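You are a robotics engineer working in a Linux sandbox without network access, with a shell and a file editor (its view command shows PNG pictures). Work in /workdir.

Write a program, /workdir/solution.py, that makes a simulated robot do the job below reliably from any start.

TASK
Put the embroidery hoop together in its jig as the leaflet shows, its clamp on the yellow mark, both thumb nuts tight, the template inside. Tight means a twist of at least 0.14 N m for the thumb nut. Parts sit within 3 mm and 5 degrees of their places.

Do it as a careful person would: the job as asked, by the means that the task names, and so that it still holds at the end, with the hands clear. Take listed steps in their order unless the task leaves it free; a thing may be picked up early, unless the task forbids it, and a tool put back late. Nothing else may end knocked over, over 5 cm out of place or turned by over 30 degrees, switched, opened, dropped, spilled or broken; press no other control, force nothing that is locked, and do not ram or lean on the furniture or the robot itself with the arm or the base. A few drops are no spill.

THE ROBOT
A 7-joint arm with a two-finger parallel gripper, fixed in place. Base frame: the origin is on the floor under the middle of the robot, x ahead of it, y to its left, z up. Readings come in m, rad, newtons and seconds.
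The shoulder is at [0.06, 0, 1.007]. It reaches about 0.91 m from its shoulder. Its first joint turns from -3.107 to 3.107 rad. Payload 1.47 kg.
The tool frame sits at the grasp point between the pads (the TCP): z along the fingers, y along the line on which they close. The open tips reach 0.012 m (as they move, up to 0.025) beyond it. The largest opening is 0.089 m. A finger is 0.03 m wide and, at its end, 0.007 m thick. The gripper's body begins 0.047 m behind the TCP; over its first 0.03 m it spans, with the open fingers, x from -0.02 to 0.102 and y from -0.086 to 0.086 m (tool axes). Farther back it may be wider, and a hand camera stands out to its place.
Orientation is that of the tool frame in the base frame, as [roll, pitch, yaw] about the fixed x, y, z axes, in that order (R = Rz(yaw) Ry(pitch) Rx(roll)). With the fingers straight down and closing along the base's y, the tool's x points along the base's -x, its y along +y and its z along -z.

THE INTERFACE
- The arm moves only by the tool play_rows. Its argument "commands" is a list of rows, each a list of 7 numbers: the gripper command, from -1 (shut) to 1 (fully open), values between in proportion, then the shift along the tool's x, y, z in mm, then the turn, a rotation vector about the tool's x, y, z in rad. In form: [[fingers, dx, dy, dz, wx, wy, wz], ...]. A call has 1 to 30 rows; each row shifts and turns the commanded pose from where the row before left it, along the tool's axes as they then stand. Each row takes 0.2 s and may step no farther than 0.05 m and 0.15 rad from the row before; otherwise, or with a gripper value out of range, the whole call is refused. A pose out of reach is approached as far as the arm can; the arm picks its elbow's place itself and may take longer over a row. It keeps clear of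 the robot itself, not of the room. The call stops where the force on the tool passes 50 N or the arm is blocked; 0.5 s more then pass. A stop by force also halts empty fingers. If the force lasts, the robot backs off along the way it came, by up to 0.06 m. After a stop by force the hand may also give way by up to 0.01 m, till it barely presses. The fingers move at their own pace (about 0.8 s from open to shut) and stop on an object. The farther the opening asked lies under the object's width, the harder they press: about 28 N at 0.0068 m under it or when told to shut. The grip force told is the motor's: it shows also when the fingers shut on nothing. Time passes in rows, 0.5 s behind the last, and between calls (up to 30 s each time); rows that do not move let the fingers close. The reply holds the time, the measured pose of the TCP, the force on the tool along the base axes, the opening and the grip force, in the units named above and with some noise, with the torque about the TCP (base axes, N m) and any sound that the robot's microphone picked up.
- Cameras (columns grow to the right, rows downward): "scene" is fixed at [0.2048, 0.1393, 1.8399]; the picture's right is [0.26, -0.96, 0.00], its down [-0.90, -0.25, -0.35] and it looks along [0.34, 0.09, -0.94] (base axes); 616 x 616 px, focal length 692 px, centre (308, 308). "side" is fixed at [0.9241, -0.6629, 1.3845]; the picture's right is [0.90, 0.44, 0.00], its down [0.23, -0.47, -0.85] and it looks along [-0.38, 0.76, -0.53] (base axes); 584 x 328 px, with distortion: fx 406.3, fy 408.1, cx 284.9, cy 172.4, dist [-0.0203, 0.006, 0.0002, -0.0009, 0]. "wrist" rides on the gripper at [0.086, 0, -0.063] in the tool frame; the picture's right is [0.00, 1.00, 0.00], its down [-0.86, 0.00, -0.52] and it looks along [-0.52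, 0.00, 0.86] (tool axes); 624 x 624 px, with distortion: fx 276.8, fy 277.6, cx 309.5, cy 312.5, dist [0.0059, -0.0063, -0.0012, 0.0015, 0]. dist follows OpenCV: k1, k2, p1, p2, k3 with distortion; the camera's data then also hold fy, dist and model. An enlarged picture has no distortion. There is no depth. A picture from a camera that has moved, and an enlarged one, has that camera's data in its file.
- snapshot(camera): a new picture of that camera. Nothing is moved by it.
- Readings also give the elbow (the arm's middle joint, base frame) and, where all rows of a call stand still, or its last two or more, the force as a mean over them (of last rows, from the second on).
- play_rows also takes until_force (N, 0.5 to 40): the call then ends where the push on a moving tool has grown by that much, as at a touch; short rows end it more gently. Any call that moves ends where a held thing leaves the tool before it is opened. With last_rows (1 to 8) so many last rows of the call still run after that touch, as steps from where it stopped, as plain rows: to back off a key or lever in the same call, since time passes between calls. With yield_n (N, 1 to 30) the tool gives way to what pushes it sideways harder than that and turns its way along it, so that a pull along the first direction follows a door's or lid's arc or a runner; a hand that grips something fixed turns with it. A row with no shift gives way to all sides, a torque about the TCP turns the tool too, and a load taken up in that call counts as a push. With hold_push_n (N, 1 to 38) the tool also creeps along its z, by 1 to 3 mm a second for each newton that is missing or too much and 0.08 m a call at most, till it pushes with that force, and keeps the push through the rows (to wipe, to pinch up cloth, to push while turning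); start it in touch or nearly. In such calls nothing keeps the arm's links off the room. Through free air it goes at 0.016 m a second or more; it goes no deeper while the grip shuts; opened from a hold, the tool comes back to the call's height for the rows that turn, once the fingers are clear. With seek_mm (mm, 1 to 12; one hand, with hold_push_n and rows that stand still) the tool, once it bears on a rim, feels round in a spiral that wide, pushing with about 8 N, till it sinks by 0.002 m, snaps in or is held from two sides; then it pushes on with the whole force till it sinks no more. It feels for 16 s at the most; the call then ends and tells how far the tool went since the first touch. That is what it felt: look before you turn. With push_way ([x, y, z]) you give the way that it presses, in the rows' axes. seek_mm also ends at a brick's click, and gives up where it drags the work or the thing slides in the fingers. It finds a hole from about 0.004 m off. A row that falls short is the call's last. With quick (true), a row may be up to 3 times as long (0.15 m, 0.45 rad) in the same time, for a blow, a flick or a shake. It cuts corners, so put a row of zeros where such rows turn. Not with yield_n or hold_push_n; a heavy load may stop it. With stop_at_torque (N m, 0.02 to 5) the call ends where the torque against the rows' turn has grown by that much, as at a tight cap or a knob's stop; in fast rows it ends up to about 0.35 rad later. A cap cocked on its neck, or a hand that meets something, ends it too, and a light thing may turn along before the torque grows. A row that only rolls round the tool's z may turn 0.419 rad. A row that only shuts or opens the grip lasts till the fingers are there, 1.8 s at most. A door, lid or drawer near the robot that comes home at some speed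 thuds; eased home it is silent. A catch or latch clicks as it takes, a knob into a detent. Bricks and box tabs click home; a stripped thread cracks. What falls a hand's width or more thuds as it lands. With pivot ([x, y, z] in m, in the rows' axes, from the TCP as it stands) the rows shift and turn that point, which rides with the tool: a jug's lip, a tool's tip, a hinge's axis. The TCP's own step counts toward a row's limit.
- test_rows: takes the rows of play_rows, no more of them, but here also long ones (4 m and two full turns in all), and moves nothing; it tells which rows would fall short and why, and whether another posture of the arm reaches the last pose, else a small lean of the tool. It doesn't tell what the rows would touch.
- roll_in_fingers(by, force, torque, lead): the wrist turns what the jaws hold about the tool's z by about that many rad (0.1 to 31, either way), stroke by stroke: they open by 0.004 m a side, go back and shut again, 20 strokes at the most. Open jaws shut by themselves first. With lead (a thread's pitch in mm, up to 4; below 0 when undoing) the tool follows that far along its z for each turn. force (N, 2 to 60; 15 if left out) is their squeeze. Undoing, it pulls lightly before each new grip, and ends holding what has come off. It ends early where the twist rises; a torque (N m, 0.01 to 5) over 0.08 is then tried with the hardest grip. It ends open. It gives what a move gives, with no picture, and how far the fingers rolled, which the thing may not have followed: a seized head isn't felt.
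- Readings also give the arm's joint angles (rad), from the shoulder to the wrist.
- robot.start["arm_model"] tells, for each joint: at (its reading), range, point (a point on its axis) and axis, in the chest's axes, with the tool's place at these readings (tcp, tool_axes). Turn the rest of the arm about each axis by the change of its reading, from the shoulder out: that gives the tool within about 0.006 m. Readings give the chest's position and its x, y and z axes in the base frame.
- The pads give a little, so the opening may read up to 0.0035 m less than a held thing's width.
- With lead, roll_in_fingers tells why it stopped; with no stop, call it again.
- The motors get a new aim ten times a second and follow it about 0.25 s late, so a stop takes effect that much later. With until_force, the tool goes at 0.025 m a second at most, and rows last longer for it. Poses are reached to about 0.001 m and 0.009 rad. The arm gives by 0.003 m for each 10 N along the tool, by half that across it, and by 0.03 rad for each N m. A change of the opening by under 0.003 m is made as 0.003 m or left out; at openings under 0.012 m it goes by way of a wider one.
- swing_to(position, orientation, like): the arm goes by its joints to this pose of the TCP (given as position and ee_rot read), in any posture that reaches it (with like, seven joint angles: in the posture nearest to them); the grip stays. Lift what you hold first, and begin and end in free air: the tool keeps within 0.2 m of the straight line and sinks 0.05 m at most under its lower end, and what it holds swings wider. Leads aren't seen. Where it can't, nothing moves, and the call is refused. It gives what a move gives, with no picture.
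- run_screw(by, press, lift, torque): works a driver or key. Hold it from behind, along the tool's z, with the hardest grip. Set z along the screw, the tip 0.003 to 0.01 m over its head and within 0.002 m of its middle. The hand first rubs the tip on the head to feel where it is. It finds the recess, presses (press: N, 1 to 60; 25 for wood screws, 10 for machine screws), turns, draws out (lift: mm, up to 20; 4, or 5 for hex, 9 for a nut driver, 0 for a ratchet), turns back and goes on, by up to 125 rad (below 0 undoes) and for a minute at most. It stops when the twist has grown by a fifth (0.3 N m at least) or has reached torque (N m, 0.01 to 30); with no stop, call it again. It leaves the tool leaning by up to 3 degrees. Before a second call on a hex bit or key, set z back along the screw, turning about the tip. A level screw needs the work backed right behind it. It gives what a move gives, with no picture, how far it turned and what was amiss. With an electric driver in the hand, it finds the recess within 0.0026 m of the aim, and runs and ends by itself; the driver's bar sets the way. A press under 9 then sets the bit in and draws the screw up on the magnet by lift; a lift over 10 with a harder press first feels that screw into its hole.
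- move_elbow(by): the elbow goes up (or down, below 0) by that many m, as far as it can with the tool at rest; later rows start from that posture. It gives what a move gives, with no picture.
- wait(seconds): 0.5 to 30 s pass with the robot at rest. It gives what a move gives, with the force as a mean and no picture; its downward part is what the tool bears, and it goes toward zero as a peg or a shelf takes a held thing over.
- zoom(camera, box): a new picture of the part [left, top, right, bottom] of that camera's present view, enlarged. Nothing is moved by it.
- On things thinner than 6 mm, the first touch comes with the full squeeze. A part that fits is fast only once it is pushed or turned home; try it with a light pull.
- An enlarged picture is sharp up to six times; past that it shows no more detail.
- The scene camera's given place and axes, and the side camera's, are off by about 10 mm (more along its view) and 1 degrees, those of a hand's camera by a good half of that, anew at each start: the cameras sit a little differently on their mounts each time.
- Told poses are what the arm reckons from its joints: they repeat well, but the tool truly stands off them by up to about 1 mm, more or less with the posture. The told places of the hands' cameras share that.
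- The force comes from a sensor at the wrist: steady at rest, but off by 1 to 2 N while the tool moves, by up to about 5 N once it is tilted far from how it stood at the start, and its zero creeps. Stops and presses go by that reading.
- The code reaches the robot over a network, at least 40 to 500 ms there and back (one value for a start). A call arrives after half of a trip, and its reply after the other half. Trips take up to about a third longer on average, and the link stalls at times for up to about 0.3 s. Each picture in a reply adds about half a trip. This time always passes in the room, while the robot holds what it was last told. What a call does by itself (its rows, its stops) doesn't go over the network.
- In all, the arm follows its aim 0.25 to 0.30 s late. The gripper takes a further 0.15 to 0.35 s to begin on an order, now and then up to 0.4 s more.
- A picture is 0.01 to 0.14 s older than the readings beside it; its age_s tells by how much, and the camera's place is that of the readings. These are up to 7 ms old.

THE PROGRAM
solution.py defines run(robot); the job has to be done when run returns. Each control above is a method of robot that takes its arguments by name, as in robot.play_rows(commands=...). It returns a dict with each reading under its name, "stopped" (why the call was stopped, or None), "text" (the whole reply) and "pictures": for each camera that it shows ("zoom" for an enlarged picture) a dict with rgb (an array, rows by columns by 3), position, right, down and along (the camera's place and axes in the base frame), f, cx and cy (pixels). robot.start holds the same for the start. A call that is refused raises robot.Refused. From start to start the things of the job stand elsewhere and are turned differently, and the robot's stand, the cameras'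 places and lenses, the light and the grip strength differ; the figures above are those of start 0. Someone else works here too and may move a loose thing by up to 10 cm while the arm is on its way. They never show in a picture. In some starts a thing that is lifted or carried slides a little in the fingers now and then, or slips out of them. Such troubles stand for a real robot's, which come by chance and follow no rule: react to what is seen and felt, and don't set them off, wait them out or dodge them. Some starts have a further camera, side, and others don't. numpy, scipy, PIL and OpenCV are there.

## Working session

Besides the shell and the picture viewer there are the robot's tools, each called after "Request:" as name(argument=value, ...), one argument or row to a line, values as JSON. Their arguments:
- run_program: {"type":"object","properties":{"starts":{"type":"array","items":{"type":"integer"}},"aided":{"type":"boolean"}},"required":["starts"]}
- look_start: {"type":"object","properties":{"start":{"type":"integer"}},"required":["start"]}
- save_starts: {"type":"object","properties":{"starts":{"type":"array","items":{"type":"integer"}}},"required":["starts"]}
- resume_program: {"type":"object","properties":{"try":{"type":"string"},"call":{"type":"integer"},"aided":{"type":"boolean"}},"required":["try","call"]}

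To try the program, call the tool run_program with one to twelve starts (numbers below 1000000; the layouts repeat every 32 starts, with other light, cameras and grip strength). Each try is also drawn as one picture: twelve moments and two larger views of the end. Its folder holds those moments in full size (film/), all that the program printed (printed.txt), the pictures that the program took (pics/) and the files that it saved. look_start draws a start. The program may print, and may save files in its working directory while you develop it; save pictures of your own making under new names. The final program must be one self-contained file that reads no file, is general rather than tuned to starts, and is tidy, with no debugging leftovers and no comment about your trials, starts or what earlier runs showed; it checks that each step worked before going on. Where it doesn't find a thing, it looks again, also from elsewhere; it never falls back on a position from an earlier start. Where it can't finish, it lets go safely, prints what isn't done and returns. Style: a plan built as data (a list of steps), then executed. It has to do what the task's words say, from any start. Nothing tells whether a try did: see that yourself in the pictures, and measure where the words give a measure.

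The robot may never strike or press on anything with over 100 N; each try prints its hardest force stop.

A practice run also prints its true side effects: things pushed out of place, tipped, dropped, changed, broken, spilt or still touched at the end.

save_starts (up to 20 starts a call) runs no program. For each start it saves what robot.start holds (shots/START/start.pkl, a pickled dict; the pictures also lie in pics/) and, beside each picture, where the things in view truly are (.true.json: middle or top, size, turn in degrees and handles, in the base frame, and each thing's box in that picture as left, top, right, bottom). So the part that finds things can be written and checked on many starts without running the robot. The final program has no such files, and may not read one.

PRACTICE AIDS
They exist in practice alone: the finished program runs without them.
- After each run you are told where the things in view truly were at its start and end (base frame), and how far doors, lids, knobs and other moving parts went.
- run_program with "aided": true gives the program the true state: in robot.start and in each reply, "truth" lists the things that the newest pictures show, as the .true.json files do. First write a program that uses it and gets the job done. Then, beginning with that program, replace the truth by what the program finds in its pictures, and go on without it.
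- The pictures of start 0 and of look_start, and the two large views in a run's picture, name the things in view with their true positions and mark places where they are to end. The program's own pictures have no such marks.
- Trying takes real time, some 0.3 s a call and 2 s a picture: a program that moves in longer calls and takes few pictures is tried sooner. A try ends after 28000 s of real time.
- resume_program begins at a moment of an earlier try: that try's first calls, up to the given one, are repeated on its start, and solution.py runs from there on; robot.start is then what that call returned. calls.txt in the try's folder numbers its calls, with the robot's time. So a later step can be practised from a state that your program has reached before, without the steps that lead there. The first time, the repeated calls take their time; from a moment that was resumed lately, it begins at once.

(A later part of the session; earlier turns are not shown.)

```bash
cd /workdir && cat src/a_geom.py src/c_parts.py src/e_arm.py
```

```text
import contextlib
import itertools

import cv2
import numpy as np
from scipy import ndimage
from scipy.optimize import least_squares
from scipy.spatial.transform import Rotation

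MM = 0.001
UP = np.array([0.0, 0.0, 1.0])


# ---------------------------------------------------------------- poses (4 x 4)

def pose(position=(0, 0, 0), turn=(0, 0, 0)):
    """A pose from a position and a rotation vector or matrix."""
    T = np.eye(4)
    turn = np.asarray(turn, float)
    T[:3, :3] = turn if turn.ndim == 2 else Rotation.from_rotvec(turn).as_matrix()
    T[:3, 3] = position
    return T


def shift(x=0.0, y=0.0, z=0.0):
    return pose((x, y, z))


def spin(angle):
    return pose(turn=(0, 0, angle))


def inv(T):
    return pose(-T[:3, :3].T @ T[:3, 3], T[:3, :3].T)


def apply(T, points):
    return np.asarray(points, float) @ T[:3, :3].T + T[:3, 3]


def rotvec(T):
    return Rotation.from_matrix(T[:3, :3]).as_rotvec()


def heading(T):
    return float(np.arctan2(T[1, 0], T[0, 0]))


def tilt(T):
    return float(np.arccos(np.clip(T[2, 2], -1, 1)))


def level(T):
    return shift(*T[:3, 3]) @ spin(heading(T))


def slide_between(A, B):
    """The level motion that brings one pose over another."""
    return shift(*B[:2, 3], A[2, 3]) @ spin(heading(B)) @ inv(level(A))


def wrap(angle):
    return (angle + np.pi) % (2 * np.pi) - np.pi


def norm(v):
    return float(np.linalg.norm(v))


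def unit(v):
    return v / np.maximum(np.linalg.norm(v, axis=-1, keepdims=True), 1e-12)


def apart(A, B):
    """Distance and angle between two poses."""
    return norm(A[:3, 3] - B[:3, 3]), norm(rotvec(inv(A) @ B))


# ---------------------------------------------------------------- the hand (tool frame)

FULL_OPENING = 0.0888
FINGER_HALF = 15.5 * MM


def tip_reach(opening):
    """How far the finger tips stand beyond the TCP."""
    return float(np.interp(opening, [0, 0.008, 0.022, 0.045, 0.067, 0.089],
                           [0.0240, 0.0244, 0.0250, 0.0231, 0.0192, 0.0120]))


def hand_solids(opening):
    """What the hand hides from its camera."""
    tip, half = tip_reach(opening) / MM, opening / 2 / MM
    steps = ((16, 7.5, -0.6), (17, 11.5, 20), (20, 18, 40), (20, 24, 49), (20, 32, 55), (20, 55, 60))
    return [Box((-40, 24), (-55, 55), (-110, -44), drawn=False)] + [
        Box((-x, x), (s * (half - 0.6), s * (half + out)), (-90, tip - back), drawn=False)
        for s in (1, -1) for x, out, back in steps]


def pad_outlines(opening):
    """The lower and the far edge of both pads of the wide open hand."""
    half = opening / 2 / MM
    return [Trace(line, pitch=0.7, face=(0, -s, 0)) for s in (1, -1)
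            for line in ([(-11.5, s * half, 10.5), (11.5, s * half, 10.5)],
                         [(-14.3, s * half, 7.5), (-14.3, s * half, -20)])]


def finger_points(opening):
    tip, half = tip_reach(opening), opening / 2
    rows = [(0, 0), (0, 0.0035), (0, 0.007), (0.009, 0), (0.009, 0.0105), (0.017, 0.0135), (0.035, 0.02)]
    return np.array([(x, s * (half + out), tip - back) for x in np.linspace(-FINGER_HALF, FINGER_HALF, 7)
                     for s in (1, -1) for back, out in rows])


BODY_POINTS = np.array([(x, y, z) for z in (-0.047, -0.08) for x in (-0.04, 0.0, 0.04) for y in (-0.086, 0, 0.086)]
                       + [(x, y, z) for z in (-0.047, -0.08) for x in (0.075, 0.105) for y in (-0.03, 0.03)]
                       + [(0.08 * np.cos(a), 0.08 * np.sin(a), z) for z in (-0.14, -0.2, -0.26)
                          for a in np.arange(8) * np.pi / 4])


def hand_points(opening):
    return np.r_[finger_points(opening), BODY_POINTS]


# ---------------------------------------------------------------- the parts (sizes in mm)
# The jig's frame lies in the middle of its top, x along it and the yellow mark at -y.
# A part's frame lies in its underside.

BOARD_Z = -16 * MM
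TABLE_Z = -22 * MM
REST_Z = -1.2 * MM
EAR_TOP = 17.3
ARM_THICKNESS = 2.9
STUD_X = 74.0
STUD_TOP = 29.4
NUT_HEIGHT = 16.0
CORNERS = list(itertools.product((1, -1), (1, -1)))

JIG_BASE = [Box((-160, 160), (-95, 95), (-16, 0), drawn=False),
            Box((-34, 34), (-99, -95), (-13.5, 0), drawn=False),
            rectangle((-34, 34), (-93.1, -66), 0.1, pitch=3)]
JIG_PINS = ([Box((s * 122.2, s * 137.8), (-11.8, 11.8), (0, EAR_TOP)) for s in (1, -1)]
            + [peg(s * 52.6, t * 52.6, 0, 9.35, 5, 2.35, 1.93, count=12) for s, t in CORNERS]
            + [peg(s * 92, t * 21.9, 0, 17.35, 5, 2.35, 1.93, count=12) for s, t in CORNERS])
MARK = [Box((-37, 37), (-101, -63), (-16, 0.1), drawn=False)]
BOARD = [Box((-360, 360), (-268, 332), (-22, -16), drawn=False),
         Box((-900, 900), (-310, 500), (-60, -22), drawn=False)]
ARM_REST = ([Box((175, 295), (-225, -115), (-16, -12), drawn=False)]
            + [Box((x, x + 8), (-220, -120), (-12, -1.2), drawn=False) for x in (200.6, 260.6)])
LEAFLET = [Box((-215, 215), (130 + 0.35 * h, 330), (h - 16, h + 14), drawn=False) for h in range(0, 270, 30)]
BESIDE_BOARD = [Box((-900, -412), (-310, -80), (-22, 75), drawn=False),
                Box((-900, -423), (-80, 500), (-22, 56), drawn=False),
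                Box((540, 900), (-310, 500), (-22, 250), drawn=False)]


def pinch(x, y, tip_z, closing, width, lean=0.0):
    """The tool's pose that takes a part at (x, y), closing along the given heading and
    leaning about that line, with the lowest corner of the tips at tip_z (all in mm)."""
    along = np.array([np.cos(closing), np.sin(closing), 0.0])
    axes = pose(turn=np.c_[np.cross(along, -UP), along, -UP]) @ pose(turn=(0, lean, 0))
    middle = np.array([x, y, tip_z]) * MM + UP * (FINGER_HALF - 0.001) * abs(np.sin(lean))
    return shift(*middle) @ axes @ shift(z=-tip_reach(width * MM))


class Grasp:
    """lying: the part's pose, if it doesn't lie upright. direct: whether the part can be put in from this grasp."""

    def __init__(self, x, y, tip_z, closing, width, lean=0.0, cost=0.0, play=11.0, lying=np.eye(4), direct=True):
        self.pose = inv(lying) @ pinch(x, y, tip_z, closing, width, lean)
        self.width = width * MM
        self.opening = (width + play) * MM
        self.cost, self.direct = cost + 4 * abs(lean), direct


def wall_grasps(radius, width, tip_z, angles, lean=0.0, cost=lambda a, s: 0.0):
    """Grasps across a ring's wall; a leaning finger is slid along so that it bears about the chosen point."""
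    slide = np.sin(lean) * 12.0
    return [Grasp(radius * np.cos(a) - s * slide * np.sin(a), radius * np.sin(a) + s * slide * np.cos(a),
                  tip_z, a + (s < 0) * np.pi, width, lean, cost(a, s), play=13.0)
            for a in np.radians(angles) for s in (1, -1)]


def clamp_out_of_sight(angle, side):
    """Whether the hand's camera loses the outer ring's clamp with that grasp of its wall."""
    return side * np.cos(angle) > 0.3 or np.sin(angle) > 0.55


def round_grasps(tip_z, width, lean=0.0, aside=0.0, closings=range(0, 360, 15), **how):
    """Grasps across a round part, with the fingers' middle so far aside of it."""
    return [Grasp(-aside * np.sin(a), aside * np.cos(a), tip_z, a, width, lean, **{"play": 14.0, **how})
            for a in np.radians(closings)]


def nut_grasps():
    """An upright nut is taken squarely if there is room; a fallen one so that it can be turned toward upright."""
    on_side = pose((0, NUT_HEIGHT / 2 * MM, 11 * MM), (np.pi / 2, 0, 0))
    on_top = pose((0, 0, NUT_HEIGHT * MM), (np.pi, 0, 0))
    grasps = round_grasps(2.0, 22) + round_grasps(2.0, 22, cost=3, play=7.0) + round_grasps(6.0, 22, cost=5, play=7.0)
    for lean, aside in ((0.3, 0), (0, 6), (0, -6), (0.3, -5), (0.6, -6), (0, 10), (0, -10)):
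        grasps += round_grasps(2.0, 22, lean, aside, cost=6 + abs(aside) / 3, play=8.0, direct=False)
    for aside in (0, 6, -6):
        for closing, lean, cost in ((180, -0.35, 1), (180, -0.15, 4), (0, 0.7, 2), (0, 0.35, 10), (180, 0.2, 10)):
            grasps += round_grasps(2.5, 22, lean, aside, [closing], cost=cost + abs(aside) / 2,
                                   play=9.0, lying=on_side, direct=False)
        for tip_z, lean in itertools.product((3.0, 8.0, 12.5), (0, 0.3)):
            grasps += round_grasps(tip_z, NUT_HEIGHT, lean, 1.5 * aside, [90, 270], cost=11 + (tip_z + abs(aside)) / 4,
                                   play=8.0, lying=on_side, direct=False)
    for lean in (0.55, 0.35):
        grasps += round_grasps(1.5, 22, -lean, 8 * lean, cost=8 - 12 * lean, play=10.0, lying=on_top, direct=False)
    return grasps


class Part:
    """period: the turn after which it looks the same (0 if round); face: the height of its
    broad top (mm); colour: the name of its colour; extent: its x and y range and height (mm);
    postures: the turns about the vertical and about its x after which it may be mistaken for itself."""

    def __init__(self, name, solids, period, face, colour, extent, grasps=(), postures=((0, 0),)):
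        self.name, self.solids, self.period, self.postures = name, solids, period, postures
        self.face, self.colour, self.grasps = face * MM, colour, grasps
        x, y, height = extent
        self.corners = np.array(list(itertools.product(x, y, (0, height)))) * MM
        self.middle = self.corners.mean(0)
        self.radius = max(np.abs(x).max(), np.abs(y).max()) * MM
        self.points = np.concatenate([s.edges(UP)[0] for s in solids if s.drawn])[::3]

    def resting(self, axes, middle, floor):
        """The pose with the axes of the given one that rests on a level, its middle over a point."""
        T = pose(turn=axes[:3, :3]) @ shift(*-self.middle)
        return shift(*middle[:2], floor - apply(T, self.corners)[:, 2].min()) @ T

    def unspun(self, T, like):
        """A round part's pose with its x level if it lies on its side, else near that of another pose."""
        if self.period:
            return T
        x, y, _ = (np.cross(UP, T[:3, 2]) if abs(T[2, 2]) < 0.6 else like[:3, 0]) @ T[:3, :3]
        return T @ spin(np.arctan2(y, x))


JIG = Part("jig", JIG_BASE + JIG_PINS, period=2 * np.pi, face=0, colour=None, extent=((-160, 160), (-95, 95), 17))

OUTER = Part(
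    "outer ring",
    [Lathe(0, 0, [(60.7, 0.4), (68.55, 0.4), (68.55, 10.8), (60.7, 10.8)], count=90)]
    + [solid for s in (1, -1) for solid in (
        Box((s * 2.2, s * 13.8), (-82.6, -67.5), (0.4, 10.8), pitch=1.5),
        Placed(Lathe(0, 0, [(0, 13.8), (4, 13.8), (4, 24), (0, 24)], count=12),
               pose((0, -76.8 * MM, 5.5 * MM), (0, s * np.pi / 2, 0))))],
    period=2 * np.pi, face=10.8, colour="pale", extent=((-69, 69), (-83, 69), 11),
    grasps=wall_grasps(70.6, 23.5, 1.5, [-90])
    + [grasp for lean in (0, 0.3, 0.6) for tip_z in (1.5, 4.5)
       for grasp in wall_grasps(63.6, 9.5, tip_z, range(-40, 221, 20 if lean else 10), lean,
                                lambda a, s: 0.7 * tip_z + 2 * clamp_out_of_sight(a, s))])
CLAMP_GRASPS = [Grasp(0, -84, 2.0, closing, 48, lean) for closing in (0, np.pi) for lean in (0, 0.2, -0.2)]
CLAMP_COLOURS = [("pale", 1.0, (4, 8, 12), (-72, -76, -80), 10.8), ("pale", -1.0, (16, 18), (-72, -76, -80), 9.0),
                 ("pale", -0.3, (0,), (-72, -76, -80), 10.8), ("brass", 0.7, (16, 19, 22), (-75, -77, -79), 9.0)]

INNER = Part(
    "inner ring",
    [Lathe(0, 0, [(52.9, 0), (58.85, 0), (60, 1.4), (60, EAR_TOP), (52.9, EAR_TOP)], count=90)]
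    + [solid for s in (1, -1) for solid in (
        Box((s * 57, s * 99.8), (-15.8, 15.8), (11.6, EAR_TOP), pitch=2),
        peg(s * STUD_X, 0, EAR_TOP, STUD_TOP, 2.4, 2.1, 0.9, count=12),
        peg(s * 92, 0, EAR_TOP, 22.9, 2.5, 3.3, 1.0, count=12))],
    period=np.pi, face=EAR_TOP, colour="green", extent=((-100, 100), (-60, 60), STUD_TOP),
    grasps=[grasp for lean in (0, 0.15, 0.3, 0.45, 0.6, 0.75, 0.9, 1.05, -0.15, -0.3)
            for grasp in wall_grasps(55.5, 8.5, 6.0, range(-140, -39, 10), lean, lambda a, s: np.cos(a) ** 2 / 2)]
    + wall_grasps(55.5, 8.5, 12.7, range(-130, -49, 20), cost=lambda a, s: 6))

ARM = Part(
    "hoop arm",
    [Box((-11, 77), (-16, 16), (0, ARM_THICKNESS), drawn=False),
     Box((74.2, 77), (-16, 16), (0, 15.6), drawn=False),
     Trace([(x, y, ARM_THICKNESS) for x, y in ((74, 16.05), (-11, 16.05), (-11, -16.05), (74, -16.05))], pitch=1.5),
     Trace([(-11, 16, 0.25), (-11, -16, 0.25)], pitch=1.5, face=(-1, 0, 0)),
     rectangle((74.2, 77), (-16, 16), 15.6),
     circle(0, 0, ARM_THICKNESS, 3.0, 24), circle(18, 0, ARM_THICKNESS, 3.0, 24)],
    period=2 * np.pi, face=ARM_THICKNESS, colour="pale", extent=((-11, 77), (-16, 16), 16),
    postures=((0, 0), (np.pi, 0)),
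    grasps=[Grasp(x, 0, tip_z, s * np.pi / 2, 32, lean, cost + (s < 0), play=10.0)
            for x, tip_z, cost in ((41, -7.5, 0), (66, 1.0, 3), (44, -3, 4), (56, -3, 4), (20, -3, 6), (4, -3, 8))
            for s in (1, -1) for lean in (0, 0.1, -0.1, 0.2, -0.2, 0.3, -0.3)]
    + [Grasp(75.5, y, tip_z, closing, 3, lean, cost=6.0 + abs(y) / 5 + tip_z - 4.5, play=14.0)
       for y in (0, 10, -10) for tip_z in (4.5, 8) for closing in (0, np.pi) for lean in (0, 0.15, -0.15, 0.3, -0.3)])

NUT = Part(
    "thumb nut",
    [Lathe(0, 0, [(0, 0), (10, 0), (11, 1), (11, NUT_HEIGHT - 3.2), (9, NUT_HEIGHT), (0, NUT_HEIGHT)], count=48),
     circle(0, 0, 0, 3.5, face=-UP)],
    period=0, face=NUT_HEIGHT - 3, colour="brass", extent=((-11, 11), (-11, 11), NUT_HEIGHT),
    postures=[(0, 0), (0, np.pi)] + [(a, np.pi / 2) for a in np.arange(12) * np.pi / 6], grasps=nut_grasps())

TEMPLATE = Part(
    "template",
    [Lathe(0, 0, [(0, 0), (52, 0), (52, 2.4), (0, 2.4)], drawn=False), circle(0, 0, 2.4, 52, 96),
     peg(0, 0, 2.4, 28.2, 8, 1.0, 1.0)],
    period=0, face=2.4, colour="pale", extent=((-52, 52), (-52, 52), 28.2),
    grasps=[grasp for lean in (0, 0.3, 0.6) for tip_z in (7.0, 15.0)
            for grasp in round_grasps(tip_z, 16, lean, cost=3 * bool(lean) + (tip_z - 7) / 2)])


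# ---------------------------------------------------------------- moving

PITCH = 0.8 * MM
WRIST_BEND = 5


class Trouble(Exception):
    """A step didn't go as it should."""


class Blocked(Trouble):
    """The arm didn't get where it was sent."""


def reading_pose(reply):
    return pose(reply["position"], Rotation.from_euler("xyz", reply["ee_rot"]).as_matrix())


def between(A, B, share, turn=0.0):
    """A pose on the way from A to B that makes the given turn about the vertical."""
    rest = rotvec(inv(A) @ spin(-turn) @ B)
    axes = spin(turn * share) @ A @ pose(turn=rest * share)
    return pose(A[:3, 3] + share * (B[:3, 3] - A[:3, 3]), axes[:3, :3])


def downward(position, direction, lean=0.0):
    """The tool pointing down with its x (the camera's side) along a heading; a positive lean tips it toward its x."""
    return shift(*position) @ spin(direction) @ pose(turn=(np.pi, 0, 0)) @ pose(turn=(0, lean, 0))


class Kinematics:
    """Tells whether, and with which joint angles, the arm reaches a pose with its elbow up."""

    def __init__(self, start):
        model = start["arm_model"]
        chest = pose(start["chest position"], np.array(start["chest axes"], float).T)
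        self.at, self.range = np.array(model["at"]), np.array(model["range"])
        self.points = apply(chest, model["point"])
        self.axes = unit(np.array(model["axis"]) @ chest[:3, :3].T)
        self.tool = chest @ pose(model["tcp"], Rotation.from_matrix(np.array(model["tool_axes"]).T).as_matrix())
        self.shoulder = self.points[1]

    def forward(self, q):
        T, axes, points = np.eye(4), np.empty((7, 3)), np.empty((7, 3))
        for k, turn in enumerate(Rotation.from_rotvec(self.axes * (q - self.at)[:, None]).as_matrix()):
            axes[k], points[k] = T[:3, :3] @ self.axes[k], apply(T, self.points[k])
            T = T @ pose(self.points[k] - turn @ self.points[k], turn)
        T = T @ self.tool
        return T, np.r_[np.cross(axes, T[:3, 3] - points).T, axes.T]

    def bearing(self, T):
        return float(np.arctan2(*(T[:3, 3] - self.shoulder)[1::-1]))

    def roll(self, T):
        """About the last joint's angle: zero with the camera on the far side."""
        return wrap(self.bearing(T) - heading(T))

    def turn(self, A, B):
        """The turn about the vertical from A to B that keeps the last joint off its limit."""
        return wrap(self.bearing(B) - self.bearing(A)) - (self.roll(B) - self.roll(A))

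    def solve(self, goal, spare=0.6):
        """Joint angles for a pose, or None; spare is the least angle of the elbow joint."""
        q = np.array([self.bearing(goal), 0.5, 0.0, 1.6, 0.0, 1.0, self.roll(goal)])
        free = [0, 1, 3, 4, 5, 6]
        for _ in range(25):
            T, J = self.forward(q)
            error = np.r_[goal[:3, 3] - T[:3, 3], rotvec(goal @ inv(T))]
            if np.abs(error).max() < 2e-4:
                q[6] = wrap(q[6])
                return q if (np.abs(q - self.range.mean(1)) < np.ptp(self.range) / 2).all() and q[3] >= spare else None
            J = J[:, free]
            step = np.linalg.solve(J.T @ J + 1e-5 * np.eye(6), J.T @ error)
            q[free] += step * min(1.0, 0.5 / np.abs(step).max())
            q[3] = max(q[3], spare - 0.05)
        return None

    def within_reach(self, T):
        """The pose, drawn toward the shoulder as far as needed."""
        inward = unit((self.shoulder - T[:3, 3]) * [1, 1, 0])
        short = 0.0
        for enough in (0.0, 0.016, 0.064, 0.128, 0.256):
            if self.solve(shift(*inward * enough) @ T) is not None:
                while enough - short > 2 * MM:
                    middle = (short + enough) / 2
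                    reached = self.solve(shift(*inward * middle) @ T) is not None
                    short, enough = (short, middle) if reached else (middle, enough)
                return shift(*inward * enough) @ T
            short = enough
        return T


class Arm:
    """The robot's controls, with the commanded pose kept track of."""

    def __init__(self, robot):
        self.robot, self.reply = robot, robot.start
        self.kinematics = Kinematics(robot.start)
        self.aim = self.pose
        self.fingers = 1.0
        self.held_width = None
        self.told_mount = inv(self.pose) @ camera_pose(robot.start["pictures"]["wrist"])
        self.mount = self.told_mount
        self.lens = robot.start["pictures"]["wrist"]
        self.gains = np.ones(3, np.float32)

    @property
    def pose(self):
        return reading_pose(self.reply)

    @property
    def opening(self):
        return self.reply["width"]

    def call(self, control, **arguments):
        try:
            self.reply = getattr(self.robot, control)(**arguments)
        except self.robot.Refused as refusal:
            raise Blocked(f"{control} was refused: {refusal}") from refusal
        stopped = self.reply["stopped"]
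        if self.held_width and (not self.grips(self.held_width) or "left the tool" in (stopped or "")):
            self.aim, self.held_width = self.pose, None
            raise Trouble("the part slipped in the fingers")
        if "out of reach" in self.reply["text"]:
            self.aim = self.pose
            raise Blocked("a pose is out of reach")
        return stopped

    def grips(self, width):
        """Whether the fingers stand on something of about that width."""
        return max(width - 0.005, 0.3 * width) < self.opening < width + 0.003

    def turn_to(self, goal):
        """The turn about the vertical to the goal, by how the last joint truly stands."""
        laps = round((self.reply["joint angles"][-1] - self.kinematics.roll(self.aim)) / (2 * np.pi))
        return self.kinematics.turn(self.aim, goal) + 2 * np.pi * laps

    def play(self, poses, **options):
        """Goes through the poses, a row each. Returns why it stopped early, or None."""
        for first in range(0, len(poses), 30):
            batch = poses[first:first + 30]
            steps = [inv(a) @ b for a, b in zip([self.aim] + batch, batch)]
            rows = [[self.fingers, *(s[:3, 3] / MM).tolist(), *rotvec(s).tolist()] for s in steps]
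            stopped = self.call("play_rows", commands=rows, **options)
            start, self.aim = self.aim, batch[-1]
            if stopped:
                way = unit(self.aim[:3, 3] - start[:3, 3])
                straight = apart(start, self.aim)[1] < 0.005
                on_line = pose(start[:3, 3] + way * (way @ (self.pose[:3, 3] - start[:3, 3])), start[:3, :3])
                self.aim = on_line if straight and apart(on_line, self.pose)[0] < 2 * MM else self.pose
                return stopped
        return None

    def line(self, goal, turn=0.0, step=0.03, swivel=0.14):
        """Poses within reach that lead to the goal, starting and ending gently."""
        distance = norm(goal[:3, 3] - self.aim[:3, 3])
        angle = abs(turn) + apart(spin(turn) @ self.aim, goal)[1]
        n = max(1, int(np.ceil(max(distance / step, angle / swivel))))
        speeds = np.r_[0.4, np.ones(n), 0.4] if n > 1 else np.ones(1)
        poses = [between(self.aim, goal, share, turn) for share in np.cumsum(speeds) / speeds.sum()]
        if angle > 0.2 or distance > 0.08:
            poses = [self.kinematics.within_reach(T) for T in poses[:-1]] + poses[-1:]
        cuts = [1 + int(apart(A, B)[0] / 0.048) for A, B in zip([self.aim] + poses, poses)]
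        return [between(A, B, (k + 1) / n) for A, B, n in zip([self.aim] + poses, poses, cuts) for k in range(n)]

    def move(self, goal, turn=0.0, step=0.03):
        stopped = self.play(self.line(goal, turn, step))
        if stopped:
            raise Blocked(stopped)

    def feel(self, goal, force, step=0.004):
        """Moves toward the goal until it meets something. Tells whether it did."""
        return self.play(self.line(goal, step=step), until_force=force) is not None

    def settle(self, goal, point=(0, 0, 0), tolerance=0.4 * MM):
        """Moves to the goal and corrects until a point of the tool is there by the readings."""
        self.move(goal, step=0.012)
        for _ in range(5):
            error = apply(goal, point) - apply(self.pose, point)
            turn = rotvec(goal @ inv(self.pose))
            if norm(error) > 5 * MM:
                raise Trouble("something hinders the hand")
            if norm(error[:2]) < tolerance and abs(error[2]) < 2 * tolerance and norm(turn) < 20 * tolerance:
                break
            correction = 0.7 * np.r_[error, turn * (norm(turn) > 10 * tolerance)]
            self.move(nudged(self.aim, correction, apply(self.aim, point)))
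            self.aim = goal

    def swing(self, goal):
        """Goes by the joints to a pose, with the elbow up."""
        q = self.kinematics.solve(goal)
        stopped = self.call("swing_to", position=goal[:3, 3].tolist(), like=q.tolist(),
                            orientation=Rotation.from_matrix(goal[:3, :3]).as_euler("xyz").tolist())
        self.aim = self.pose if stopped else goal
        if stopped:
            raise Blocked(stopped)

    def set_fingers(self, opening):
        self.held_width = None
        self.fingers = float(np.clip((opening - 0.0447) / 0.0441, -1, 1))

    def open_to(self, opening):
        self.set_fingers(opening)
        self.play([self.aim])
        if abs(self.opening - min(opening, FULL_OPENING)) > 0.003:
            self.play([self.aim] * 3)

    def shut(self):
        self.fingers = -1.0
        self.play([self.aim])
        self.play([self.aim] * 2)

    def screw(self, angle, twist):
        """Rolls a nut between the fingers. Returns how far, and whether the twist was met."""
        self.held_width = None
        stopped = self.call("roll_in_fingers", by=angle, force=15, torque=twist, lead=PITCH / MM)
        self.aim = self.pose
        self.set_fingers(self.opening)
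        return abs(self.reply["fingers rolled"]), "torque asked" in (stopped or "")

    def wrist_view(self, picture):
        tool = pose(self.pose[:3, 3], (camera_pose(picture) @ inv(self.told_mount))[:3, :3])
        return View(picture, tool @ self.mount, tool, self.opening, self.gains)

    def rest(self):
        self.call("wait", seconds=0.5)

    def snapshot(self):
        return self.wrist_view(self.robot.snapshot(camera="wrist")["pictures"]["wrist"])

    def zoom(self, points, margin=0.006):
        """An enlarged wrist picture of the points."""
        local = apply(inv(self.pose @ self.mount), points)
        depth = np.maximum(local[:, 2:], 0.02)
        size = self.lens["rgb"].shape[0]
        pixels = np.clip(local[:, :2] / depth * self.lens["f"] + [self.lens["cx"], self.lens["cy"]], 0, [size, 0.85 * size])
        half = np.clip(np.ptp(pixels, axis=0).max() / 2 + margin * self.lens["f"] / np.median(depth), size / 12, size / 2 - 1)
        middle = np.clip((pixels.min(0) + pixels.max(0)) / 2, half, size - half)
        box = [int(v) for v in (*(middle - half), *(middle + half))]
        return self.wrist_view(self.robot.zoom(camera="wrist", box=box)["pictures"]["zoom"])
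```

```bash
cd /workdir && cat dev/torture.py; cut -c1-230 runs/019_start44/log.txt | tail -n 90
```

```text
# ---- practice only: let parts go on their way, skip the screwing
MOST_TRIES = 90
BUDGET = {"outer ring": 1, "inner ring": 1, "hoop arm": 1, "thumb nut": 2, "template": 1}
_RNG, _DONE, _TRIES = [None], {}, {}
_put_in0, _play0, _sits0, _do0 = Assembly.put_in, Arm.play, Assembly.sits, Assembly.do
def _put_in(self, step, turn):
    if _RNG[0] is None: _RNG[0] = np.random.default_rng(int(abs(self.jig[0, 3]) * 1e7))
    rng = _RNG[0]
    if _DONE.get(step, 0) < BUDGET[step.part.name]:
        _DONE[step] = _DONE.get(step, 0) + 1
        goal = self.raised(shift(*rng.uniform(-0.025, 0.025, 2)) @ self.seat(step) @ turn @ inv(self.grip))
        self.arm.drop = (goal[:3, 3], rng.uniform(0.0, 0.15))
        self.travel(goal)
        self.arm.drop = (goal[:3, 3], 9)
        self.arm.play([self.arm.aim])
    return _put_in0(self, step, turn)
def _play(self, poses, **options):
    drop = getattr(self, "drop", None)
    near = [] if drop is None else [k for k, T in enumerate(poses) if norm((T[:3, 3] - drop[0])[:2]) < drop[1]]
    if not near: return _play0(self, poses, **options)
    self.drop, k = None, near[0]
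    if k > 24:
        _play0(self, poses[:k - 10]); poses, k = poses[k - 10:], 10
    batch = poses[:k + 3]; batch += [batch[-1]] * 3
    steps = [inv(a) @ b for a, b in zip([self.aim] + batch, batch)]
    wide = float(np.clip((self.opening + 0.02 - 0.0447) / 0.0441, -1, 1))
    rows = [[self.fingers if j < k - 1 else wide, *(s[:3, 3] / MM).tolist(), *rotvec(s).tolist()] for j, s in enumerate(steps)]
    note("-- released")
    self.call("play_rows", commands=rows)
    raise Trouble("released, not felt")
def _screw_down(self, step, nut):
    if self.held is not None:
        nut.pose, self.held = self.arm.pose @ self.grip, None
        self.arm.screw(3.0, FIRM_TWIST)
def _sits(self, step, thing, directions):
    if step.screwed:
        thing.pose = shift(z=0.004) @ self.seat(step); return True
    return _sits0(self, step, thing, directions)
def _do(self, step, wanted):
    _TRIES[step] = _TRIES.get(step, 0) + 1
    if _TRIES[step] > 5 + 3 * BUDGET[step.part.name]: raise RuntimeError("stuck")
    return _do0(self, step, wanted)
Assembly.put_in, Arm.play, Assembly.screw_down, Assembly.sits, Assembly.do = _put_in, _play, _screw_down, _sits, _do
== the left arm on its ear 487.8
!! Trouble: the fingers don't get round the hoop arm
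measure hoop arm 0.9 [6.5 -142.6 -16.1 | -0.7 -2.4 155.1] [0.9, 0.93] #312 err 1 tilt 2/0 ov50
jig again 0.84 [-0.1 0.2 -0.1 | 0.0 -0.0 -0.0] ov51
base 0.9 [0.2 -0.1 0.0 | -0.0 -0.0 0.4] ov52
check hoop arm 0.92 [0.3 0.0 0.2 | -0.0 -0.1 -0.0] middle off [0.4 0.6] ov53
base 0.75 [-0.0 0.3 0.1 | -0.0 -0.0 0.1] ov54
check inner ring 0.94 [0.2 -0.4 -0.0 | -0.0 -0.0 0.4] middle off [ 0.1 -0.2] ov55
jig again 0.91 [-0.2 0.1 -0.0 | -0.0 -0.0 0.0] ov56
check outer ring 0.82 [-0.0 0.2 0.2 | -0.1 -0.0 0.1] middle off [-0.   0.2] ov57
== the left arm on its ear 526.5
!! Trouble: the fingers don't get round the hoop arm
measure hoop arm 0.98 [6.5 -142.7 -16.0 | -0.5 -0.8 155.2] [0.98, 0.98] #334 err 1 tilt 1/0 ov58
jig again 0.85 [-0.2 0.1 0.1 | 0.0 0.0 0.0] ov59
base 0.92 [0.0 -0.2 0.0 | 0.0 -0.0 0.4] ov60
check hoop arm 0.91 [0.3 0.1 0.2 | -0.0 -0.1 -0.0] middle off [0.3 0.5] ov61
base 0.72 [-0.2 0.2 0.1 | -0.0 -0.0 0.1] ov62
check inner ring 0.93 [0.2 -0.4 0.1 | -0.0 -0.0 0.4] middle off [ 0.  -0.2] ov63
jig again 0.92 [-0.3 0.0 0.1 | -0.0 -0.0 0.0] ov64
check outer ring 0.82 [-0.2 0.1 0.2 | -0.1 -0.0 0.1] middle off [-0.1  0.2] ov65
== the left arm on its ear 566.3
!! Trouble: the fingers don't get round the hoop arm
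measure hoop arm 0.93 [6.3 -142.6 -15.9 | -0.0 0.0 155.2] [0.93, 0.93] #356 err 1 tilt 0/0 ov66
jig again 0.84 [-0.1 0.1 0.0 | 0.0 0.0 -0.0] ov67
base 0.9 [0.2 -0.0 0.0 | -0.0 -0.0 0.4] ov68
check hoop arm 0.91 [0.3 0.0 0.2 | -0.0 -0.1 -0.0] middle off [0.4 0.7] ov69
base 0.73 [-0.0 0.4 0.1 | -0.0 -0.0 0.1] ov70
check inner ring 0.94 [0.2 -0.4 -0.0 | -0.0 -0.0 0.4] middle off [ 0.2 -0. ] ov71
jig again 0.9 [-0.1 0.3 -0.0 | -0.0 -0.0 -0.0] ov72
check outer ring 0.8 [-0.0 0.4 0.2 | -0.1 -0.0 0.1] middle off [-0.   0.4] ov73
== the left arm on its ear 608.1
!! Trouble: the fingers don't get round the hoop arm
measure hoop arm 0.93 [6.8 -142.7 -15.0 | -0.5 1.2 155.1] [0.93, 0.93] #378 err 1 tilt 1/0 ov74
jig again 0.87 [-0.1 0.0 0.0 | 0.0 0.0 0.0] ov75
base 0.9 [0.2 0.1 -0.0 | 0.0 -0.0 0.4] ov76
check hoop arm 0.9 [0.2 0.1 0.1 | -0.0 -0.0 -0.1] middle off [0.4 0.9] ov77
base 0.74 [-0.0 0.5 0.1 | -0.0 -0.0 0.1] ov78
check inner ring 0.94 [0.2 -0.4 -0.0 | -0.0 -0.0 0.4] middle off [0.2 0.1] ov79
jig again 0.91 [-0.2 0.3 0.0 | -0.0 0.0 0.0] ov80
check outer ring 0.82 [-0.0 0.4 0.2 | -0.1 0.0 0.1] middle off [-0.   0.4] ov81
== the left arm on its ear 647.5
!! Trouble: the fingers don't get round the hoop arm
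measure hoop arm 0.98 [6.4 -142.5 -15.8 | -0.0 -0.0 155.1] [0.98, 0.98] #400 err 1 tilt 0/0 ov82
jig again 0.88 [-0.1 0.2 0.0 | 0.0 0.0 0.0] ov83
base 0.91 [0.2 -0.0 0.0 | -0.0 0.0 0.4] ov84
check hoop arm 0.92 [0.3 0.0 0.2 | -0.0 -0.1 -0.0] middle off [0.5 0.7] ov85
base 0.72 [-0.0 0.4 0.1 | -0.0 -0.0 0.1] ov86
check inner ring 0.94 [0.2 -0.4 0.1 | -0.0 -0.0 0.4] middle off [0.1 0. ] ov87
jig again 0.9 [-0.2 0.3 0.1 | -0.0 0.0 -0.0] ov88
check outer ring 0.8 [-0.1 0.4 0.3 | -0.1 0.0 0.1] middle off [-0.   0.4] ov89
== the left arm on its ear 690.1
!! Trouble: the fingers don't get round the hoop arm
measure hoop arm 0.93 [6.5 -142.3 -15.8 | -0.0 -0.0 155.2] [0.93, 0.93] #422 err 1 tilt 0/0 ov90
jig again 0.86 [-0.1 0.1 0.1 | 0.0 0.0 0.0] ov91
base 0.94 [0.2 -0.2 0.1 | -0.0 0.0 0.4] ov92
check hoop arm 0.93 [0.4 -0.0 0.2 | -0.0 -0.1 -0.0] middle off [0.6 0.5] ov93
base 0.69 [0.0 0.3 0.1 | -0.0 -0.0 0.1] ov94
check inner ring 0.93 [0.2 -0.5 0.2 | -0.0 -0.0 0.4] middle off [ 0.2 -0.1] ov95
jig again 0.91 [-0.1 0.1 0.2 | -0.0 0.0 -0.0] ov96
check outer ring 0.81 [-0.0 0.2 0.3 | -0.1 0.0 0.1] middle off [0.  0.3] ov97
== the left arm on its ear 733.5
!! Trouble: the fingers don't get round the hoop arm
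measure hoop arm 0.92 [6.6 -142.5 -15.6 | -0.5 -1.3 155.1] [0.92, 0.92] #444 err 1 tilt 1/0 ov98
jig again 0.88 [0.0 0.1 0.1 | 0.0 0.0 0.0] ov99
base 0.92 [0.1 0.1 0.0 | -0.0 -0.0 0.4] ov100
check hoop arm 0.93 [0.3 0.0 0.2 | -0.0 -0.1 -0.0] middle off [0.4 0.8] ov101
base 0.68 [-0.1 0.6 0.1 | -0.0 0.0 0.1] ov102
check inner ring 0.94 [0.2 -0.4 0.1 | -0.0 -0.0 0.3] middle off [0.1 0.2] ov103
jig again 0.91 [-0.1 0.4 0.1 | -0.0 0.0 -0.0] ov104
check outer ring 0.81 [-0.0 0.5 0.3 | -0.1 0.0 0.1] middle off [-0.   0.6] ov105
== the left arm on its ear 775.1
!! Traceback (most recent call last):
  File "solution.py", line 2029, in run
    _run(robot)
    ~~~~^^^^^^^
  File "solution.py", line 1917, in run
    job.carry_out(steps)
    ~~~~~~~~~~~~~^^^^^^^
  File "solution.py", line 2038, in _carry_out
    _carry(self, steps)
    ~~~~~~^^^^^^^^^^^^^
  File "solution.py", line 1882, in carry_out
    self.do(waiting[0], [step.part for step in waiting])
    ~~~~~~~^^^^^^^^^^^^^^^^^^^^^^^^^^^^^^^^^^^^^^^^^^^^^
  File "solution.py", line 1965, in _do
    if _TRIES[step] > 5 + 3 * BUDGET[step.part.name]: raise RuntimeError("stuck")
                                                      ^^^^^^^^^^^^^^^^^^^^^^^^^^^
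RuntimeError: stuck

!! calls 459 cpu 221
```

```bash
cd /workdir && cut -c1-230 runs/019_start44/log.txt | head -n 90; cat dev/tl.py; ls runs/019_start44 | head -20
```

```text
jig [ 0.5547 -0.1606  0.7621] -90.16 mount [ 84.6   0.7 -62.1] [0.87, 0.87, 0.82, 0.86, 0.85, 0.87]
== the outer ring in the jig, its clamp on the yellow mark 36.0
survey hoop arm 0.99 [202.5 -140.0 -1.2 | 0.0 0.0 0.0]
survey hoop arm 0.99 [202.5 -200.0 -1.2 | 0.0 0.0 0.0]
survey thumb nut 0.95 [95.0 -162.5 -16.0 | 0.0 0.0 0.0]
survey outer ring 0.94 [-272.5 -155.0 -16.0 | -0.0 -0.0 -160.0]
survey thumb nut 0.92 [-52.5 -145.0 -16.0 | 0.0 0.0 0.0]
survey template 0.86 [-282.5 97.5 -16.0 | 0.0 0.0 0.0]
survey inner ring 0.82 [332.5 70.0 -16.0 | 0.0 0.0 95.0]
choose outer ring 1.37 [0.0 -70.6 26.4 | 0.0 180.0 0.0] rolls 1.55 -1.93
measure outer ring 0.84 [-272.1 -155.6 -15.6 | -0.1 -0.1 -158.4] [0.84, 0.85] #34 err 1 tilt 0/0 ov1
measure outer ring 0.83 [-272.0 -155.6 -15.6 | -0.1 -0.2 -158.5] [0.83, 0.82] #39 err 1 tilt 0/0 ov2
shut outer ring 0.024 27.9 [-0.1, -0.1, -0.3] [-0.1 -0.2 -0.1 | -0.1 0.1 0.2]
grip outer ring [0.92] change [0.2 0.1 -0.3 | -0.2 -0.2 -0.1] w 0.024 ov3
-- released
!! Trouble: the part slipped in the fingers
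measure outer ring 0.89 [3.3 -2.9 4.9 | -0.9 -3.7 -19.6] [0.82, 0.89] #60 err 1 tilt 4/4 ov4
jig again 0.82 [0.0 -0.0 0.1 | 0.0 0.0 0.0] ov5
== the outer ring in the jig, its clamp on the yellow mark 125.5
choose outer ring 0.91 [0.0 -70.6 26.4 | 180.0 0.0 0.0] rolls 1.6 1.21
measure outer ring 0.87 [3.2 -2.7 5.0 | -0.8 -3.7 -19.5] [0.87, 0.88] #69 err 1 tilt 4/4 ov6
measure outer ring 0.91 [3.3 -2.8 5.0 | -0.8 -3.7 -19.5] [0.91, 0.92] #74 err 1 tilt 4/4 ov7
shut outer ring 0.024 28.0 [0.3, -0.2, -0.1] [-0.4 -0.4 0.3 | 0.1 0.1 0.0]
grip outer ring [0.85, 0.85, 0.85] change [-0.2 0.7 -0.2 | 0.2 0.2 -0.2] w 0.024 ov8
grip outer ring [0.86, 0.86, 0.87] change [-0.0 0.1 0.0 | 0.2 -0.1 -0.2] w 0.024 ov9
jig again 0.95 [0.1 -0.1 0.1 | 0.0 -0.0 0.0] ov10
above [0.3 0.2 12.8 | 0.2 -0.2 -0.3]
lowered [0.3 1.1 0.5 | 0.4 -0.1 -0.3] True [0.2, -0.2, 0.7] [0.14, -0.05, 0.0]
jig again 0.91 [0.0 0.2 -0.1 | 0.0 -0.0 0.0] ov11
check outer ring 0.9 [0.6 -0.2 0.1 | -0.0 0.0 0.1] middle off [ 0.7 -0.2] ov12
== the inner ring in the outer ring 182.2
choose inner ring 1.33 [-9.6 -54.7 30.4 | 15.7 179.3 0.0] rolls -0.57 -1.73
measure inner ring 0.88 [334.8 72.6 -16.0 | 0.0 -0.1 -86.9] [0.88, 0.88] #109 err 1 tilt 0/0 ov13
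choose inner ring 1.41 [0.0 -55.5 30.4 | 0.0 180.0 0.0] rolls -0.71 -1.92
measure inner ring 0.94 [334.6 72.8 -16.2 | 0.0 -0.1 -86.9] [0.94, 0.94] #116 err 1 tilt 0/0 ov14
measure inner ring 0.95 [334.6 72.6 -15.9 | 0.0 -0.1 -86.9] [0.95, 0.96] #121 err 1 tilt 0/0 ov15
shut inner ring 0.009 28.6 [0.2, -0.5, -0.2] [0.2 0.3 -0.4 | 0.1 -0.1 0.0]
grip inner ring [0.9] change [-0.2 0.5 -0.1 | -0.1 -0.1 0.0] w 0.009 ov16
-- released
!! Trouble: the part slipped in the fingers
measure inner ring 0.94 [89.1 -7.2 7.0 | 9.2 1.9 153.0] [0.94, 0.94] #142 err 1 tilt 7/7 ov17
jig again 0.85 [-0.1 0.2 -0.1 | 0.0 -0.0 -0.0] ov18
jig again 0.89 [-0.2 0.3 -0.1 | -0.0 -0.0 0.0] ov19
check outer ring 0.93 [-0.0 -0.4 0.1 | -0.0 0.0 0.1] middle off [-0.  -0.3] ov20
== the inner ring in the outer ring 253.8
choose inner ring 1.25 [27.8 -48.1 30.4 | 173.9 46.6 0.0] rolls 0.98 0.65
measure inner ring 0.96 [89.5 -7.2 7.1 | -1.3 6.7 -26.7] [0.96, 0.96] #155 err 1 tilt 7/7 ov21
measure inner ring 0.96 [89.4 -7.1 7.2 | -1.2 6.7 -26.7] [0.96, 0.96] #160 err 1 tilt 7/7 ov22
shut inner ring 0.009 28.2 [0.1, -0.4, 0.1] [-0.1 0.3 -0.0 | -0.1 0.1 -0.0]
grip inner ring [0.96] change [0.5 -0.4 0.1 | 0.1 -0.1 -0.2] w 0.009 ov23
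grip inner ring [0.97] change [0.1 -0.0 0.0 | -0.1 -0.1 -0.0] w 0.009 ov24
base 0.88 [-0.2 -0.5 0.1 | 0.0 0.0 0.3] ov25
above [0.1 0.4 14.2 | 0.1 -0.0 -0.2]
lowered [0.3 -0.4 6.1 | 0.1 -0.0 -0.2] False [0.3, -0.5, -1.0] [0.07, 0.09, -0.01]
base 0.78 [0.3 -0.5 0.1 | 0.0 0.0 0.2] ov26
check inner ring 0.93 [0.3 0.4 0.2 | 0.0 -0.0 0.3] middle off [ 0.6 -0.1] ov27
== the right arm on its ear 305.1
choose hoop arm 2.0 [41.0 0.0 16.7 | 180.0 0.0 0.0] rolls 0.72 1.06
measure hoop arm 0.99 [201.9 -138.4 -1.1 | 0.0 0.0 -0.0] [0.99, 0.99] #194 err 0 tilt 0/0 ov28
measure hoop arm 0.99 [201.8 -138.4 -1.1 | -0.0 0.0 -0.0] [0.99, 0.99] #199 err 0 tilt 0/0 ov29
shut hoop arm 0.0317 28.3 [0.0, -0.3, 0.1] [-0.3 0.3 -0.4 | 0.0 -0.1 0.1]
grip hoop arm [0.94] change [-0.2 -0.2 -0.1 | 0.1 0.1 -0.1] w 0.0317 ov30
-- released
!! Trouble: the part slipped in the fingers
measure hoop arm 0.95 [141.9 -76.4 5.1 | 0.0 15.6 1.6] [0.5, 0.95] #219 err 0 tilt 16/16 ov31
== the right arm on its ear 348.0
choose hoop arm 2.24 [38.6 -0.0 18.0 | -179.8 -0.0 -9.0] rolls 0.86 1.06
measure hoop arm 0.99 [142.4 -76.3 5.0 | 0.0 15.7 1.5] [0.99, 0.99] #224 err 1 tilt 16/16 ov32
measure hoop arm 0.99 [142.5 -76.3 5.0 | 0.0 15.7 1.5] [0.99, 0.99] #229 err 1 tilt 16/16 ov33
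shut hoop arm 0.032 27.7 [-0.2, -0.8, 0.8] [0.1 -0.3 -0.0 | 0.2 0.1 0.1]
grip hoop arm [0.98] change [-0.6 0.5 0.1 | 0.5 0.1 -0.1] w 0.032 ov34
grip hoop arm [1.0] change [0.0 -0.0 0.0 | -0.2 0.0 0.0] w 0.032 ov35
base 0.55 [-0.3 0.3 0.0 | -0.0 0.0 0.4] ov36
above [-0.2 -0.2 15.1 | -0.4 0.1 0.0]
lowered [0.3 -0.1 0.4 | -0.3 0.1 0.0] False [0.2, -0.7, 1.2] [0.11, -0.01, -0.03]
base 0.51 [-0.3 0.1 0.0 | 0.0 0.0 0.5] ov37
check hoop arm 0.98 [0.3 -0.1 0.1 | 0.0 0.0 -0.1] middle off [0.1 0.8] ov38
== the left arm on its ear 413.2
choose hoop arm 2.34 [41.0 0.0 16.7 | 180.0 0.0 0.0] rolls 0.63 -1.67
measure hoop arm 0.99 [202.1 -200.6 -1.1 | -0.0 0.0 -0.0] [0.99, 0.99] #263 err 1 tilt 0/0 ov39
measure hoop arm 0.99 [202.1 -200.3 -0.9 | 0.0 0.1 -0.0] [0.99, 0.99] #268 err 0 tilt 0/0 ov40
shut hoop arm 0.0317 28.8 [0.3, -0.5, -0.1] [0.4 0.0 -0.3 | 0.1 0.1 -0.3]
grip hoop arm [0.95] change [-0.2 -0.2 -0.3 | 0.0 0.0 0.2] w 0.0317 ov41
-- released
!! Trouble: the part slipped in the fingers
measure hoop arm 0.97 [6.5 -142.7 -16.0 | -0.0 -0.0 155.1] [0.97, 0.97] #290 err 1 tilt 0/0 ov42
jig again 0.84 [-0.0 -0.0 -0.0 | 0.0 -0.0 0.0] ov43
base 0.91 [0.0 -0.1 0.0 | -0.0 -0.0 0.4] ov44
check hoop arm 0.92 [0.3 0.1 0.2 | -0.0 -0.1 -0.0] middle off [0.3 0.6] ov45
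base 0.72 [-0.2 0.3 0.1 | -0.0 -0.0 0.1] ov46
exec(open('/workdir/solution.py').read())
import sys; sys.path.insert(0,'/workdir/dev'); os.makedirs('/tmp/ov',exist_ok=True); os.chdir('/tmp/ov')
from replay import *; from sheet import sheet
def load(run):
    R=Replay(run); job=Assembly(R); f=f'/workdir/runs/{run}/cal2.pkl'
    if not os.path.exists(f):
        with contextlib.redirect_stdout(io.StringIO()):
            job.board=job.jig=job.find_jig(); job.calibrate()
        pickle.dump((job.jig,job.arm.mount,job.arm.gains),open(f,'wb'))
    job.jig,job.arm.mount,job.arm.gains=pickle.load(open(f,'rb')); job.board=job.jig
    def view(i):
        for j in range(i,-1,-1):
            if 'position' in R.log[j][2]: job.arm.reply=R.log[j][2]; break
        return job.arm.wrist_view(list(unpack(R.log[i][2])['pictures'].values())[0])
    pics=[(i,n[0]) for i,(n,k,r) in enumerate(R.log) if n in('snapshot','zoom')]
    return job,view,pics,R.log
def ovs(names,cols=1,size=None): sheet([cv2.imread('/tmp/ov/ov_%03d.jpg'%int(n[2:])) for n in names],cols,'/workdir/dev/s1.png',size)
cal2.pkl
calls.txt
film
film.png
log.pkl
log.txt
ov_001.jpg
ov_002.jpg
ov_003.jpg
ov_004.jpg
ov_005.jpg
ov_006.jpg
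ov_007.jpg
ov_008.jpg
ov_009.jpg
ov_010.jpg
ov_011.jpg
ov_012.jpg
ov_013.jpg
ov_014.jpg
```

View /workdir/runs/019_start44/ov_058.jpg

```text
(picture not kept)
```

```bash
cd /workdir && cut -c1-200 runs/019_start45/log.txt | grep -n "arm" | head -n 70
```

```text
4:survey hoop arm 0.99 [202.5 -140.0 -1.2 | 0.0 0.0 0.0]
5:survey hoop arm 0.98 [267.5 -200.0 -1.2 | 0.0 0.0 180.0]
60:== the right arm on its ear 377.0
61:choose hoop arm 2.2 [41.0 0.0 16.7 | 180.0 0.0 0.0] rolls 0.8 1.07
62:measure hoop arm 1.0 [201.8 -138.8 -1.2 | -0.0 -0.0 -0.0] [1.0, 1.0] #200 err 1 tilt 0/0 ov27
63:measure hoop arm 0.99 [201.6 -138.8 -1.1 | -0.0 -0.0 -0.0] [0.99, 0.99] #205 err 0 tilt 0/0 ov28
64:shut hoop arm 0.0314 27.5 [0.7, 0.2, 0.5] [0.1 -0.2 -0.2 | -0.0 0.1 -0.1]
65:grip hoop arm [0.97] change [-0.1 0.1 0.0 | 0.0 0.1 0.1] w 0.0314 ov29
68:measure hoop arm 0.81 [89.8 -58.2 -0.2 | -0.0 0.1 4.1] [0.81, 0.83] #225 err 13 tilt 0/180 ov30
74:== the right arm on its ear 453.6
75:choose hoop arm 4.94 [66.0 0.0 25.2 | 0.0 180.0 0.0] rolls -2.23 -2.11
76:measure hoop arm 0.88 [89.8 -57.8 -0.3 | -0.0 0.1 4.2] [0.88, 0.87] #241 err 13 tilt 0/180 ov36
77:measure hoop arm 0.86 [89.8 -57.9 -0.9 | 0.0 0.0 4.2] [0.86, 0.79] #246 err 12 tilt 0/180 ov37
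78:shut hoop arm 0.0318 27.5 [0.2, 0.2, 0.8] [0.0 0.4 -1.0 | 0.1 0.1 -0.0]
79:grip hoop arm [0.76, 0.76, 0.59] change [-0.2 0.3 0.4 | 0.0 -0.1 -0.0] w 0.0318 ov38
80:grip hoop arm [0.81, 0.82, 0.81] change [-0.0 0.0 0.1 | 0.2 0.0 0.0] w 0.0318 ov39
85:check hoop arm 0.76 [-0.1 0.5 -0.1 | -0.0 -0.0 0.3] middle off [-0.4  0.8] ov42
86:== the left arm on its ear 510.8
87:choose hoop arm 0.66 [41.0 0.0 16.7 | 0.0 180.0 0.0] rolls 0.75 1.4
88:measure hoop arm 0.99 [201.9 -200.7 -1.2 | 0.0 -0.0 -0.0] [0.99, 1.0] #278 err 0 tilt 0/0 ov43
89:choose hoop arm 1.89 [41.0 0.0 16.7 | 180.0 0.0 0.0] rolls 0.73 -1.74
90:measure hoop arm 0.99 [201.7 -200.9 -1.3 | 0.0 -0.0 -0.0] [0.99, 0.99] #283 err 0 tilt 0/0 ov44
91:measure hoop arm 1.0 [201.7 -200.7 -1.1 | 0.0 -0.0 -0.0] [1.0, 1.0] #288 err 0 tilt 0/0 ov45
92:shut hoop arm 0.0318 28.3 [0.2, 0.0, 0.8] [-0.1 -0.4 0.0 | -0.1 -0.1 0.1]
93:grip hoop arm [0.96] change [-0.3 0.4 -0.6 | 0.0 0.2 -0.1] w 0.0318 ov46
97:measure hoop arm 0.94 [69.9 -152.9 -13.2 | 11.6 -8.9 80.1] [0.94, 0.96] #309 err 1 tilt 13/13 ov47
100:check hoop arm 0.83 [-0.1 -0.0 0.1 | -0.0 -0.0 -0.0] middle off [-0.3  0.3] ov50
105:== the left arm on its ear 600.3
106:choose hoop arm 4.7 [68.4 0.0 26.5 | 179.8 0.0 -9.0] rolls -0.36 -1.7
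107:measure hoop arm 0.95 [69.9 -152.7 -13.1 | 11.5 -8.8 80.5] [0.95, 0.99] #328 err 1 tilt 13/13 ov55
108:measure hoop arm 0.98 [70.0 -153.3 -13.2 | 10.4 -8.9 80.4] [0.9, 0.98] #333 err 1 tilt 13/13 ov56
109:shut hoop arm 0.0318 28.9 [0.2, 0.0, 0.2] [-0.6 0.3 0.1 | 0.0 -0.2 -0.1]
110:grip hoop arm [0.98] change [-0.2 0.0 0.1 | 0.2 -0.1 -0.2] w 0.0318 ov57
111:grip hoop arm [0.98] change [0.0 0.0 0.1 | -0.1 0.1 0.0] w 0.0318 ov58
116:check hoop arm 0.97 [-0.6 0.5 0.0 | 0.0 0.0 1.0] middle off [-0.6  2. ] ov61
134:check hoop arm 0.9 [-0.5 0.4 0.0 | 0.0 0.0 0.9] middle off [-0.2  1.9] ov71
136:check hoop arm 0.83 [-0.1 -0.1 0.1 | -0.0 -0.0 -0.0] middle off [-0.3  0.5] ov73
152:check hoop arm 0.91 [0.2 0.3 0.0 | 0.0 0.0 1.1] middle off [-0.2  1.6] ov84
154:check hoop arm 0.81 [-0.4 0.2 0.1 | -0.0 -0.0 0.7] middle off [0.1 0.3] ov86
190:check hoop arm 0.88 [0.5 0.1 0.0 | 0.0 0.0 1.6] middle off [-0.6  1.5] ov107
192:check hoop arm 0.78 [-0.5 -0.0 0.0 | -0.0 0.0 1.1] middle off [ 0.5 -0.3] ov109
209:check hoop arm 0.91 [0.5 -0.1 0.0 | 0.0 0.0 2.2] middle off [-0.9  1. ] ov120
211:check hoop arm 0.77 [-0.6 0.0 0.0 | -0.0 -0.0 1.3] middle off [ 0.7 -0.4] ov122
234:check hoop arm 0.9 [0.4 -0.0 -0.0 | 0.0 0.0 2.1] middle off [-0.8  0.8] ov137
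236:check hoop arm 0.78 [-0.6 -0.0 0.0 | -0.0 -0.0 1.3] middle off [ 0.6 -0.3] ov139
260:check hoop arm 0.9 [0.5 -0.0 0.0 | 0.0 0.0 2.1] middle off [-0.8  1. ] ov152
262:check hoop arm 0.76 [-0.5 -0.0 0.0 | -0.0 -0.0 1.3] middle off [ 0.7 -0.4] ov154
289:check hoop arm 0.88 [0.1 -0.7 0.0 | 0.0 0.0 3.0] middle off [-1.6  2. ] ov170
291:check hoop arm 0.77 [0.1 -0.3 0.1 | -0.0 -0.0 2.2] middle off [ 1.9 -0.2] ov172
303:check hoop arm 0.9 [0.1 -0.7 0.0 | 0.0 0.0 3.0] middle off [-1.7  1.8] ov183
305:check hoop arm 0.77 [0.2 -0.2 0.1 | -0.0 -0.0 2.2] middle off [ 2.  -0.1] ov185
317:check hoop arm 0.87 [-0.1 -0.2 0.0 | 0.0 0.0 1.3] middle off [-0.4  0.4] ov194
319:check hoop arm 0.76 [-0.2 -0.4 0.1 | -0.0 -0.0 0.1] middle off [ 0.2 -0.9] ov196
```

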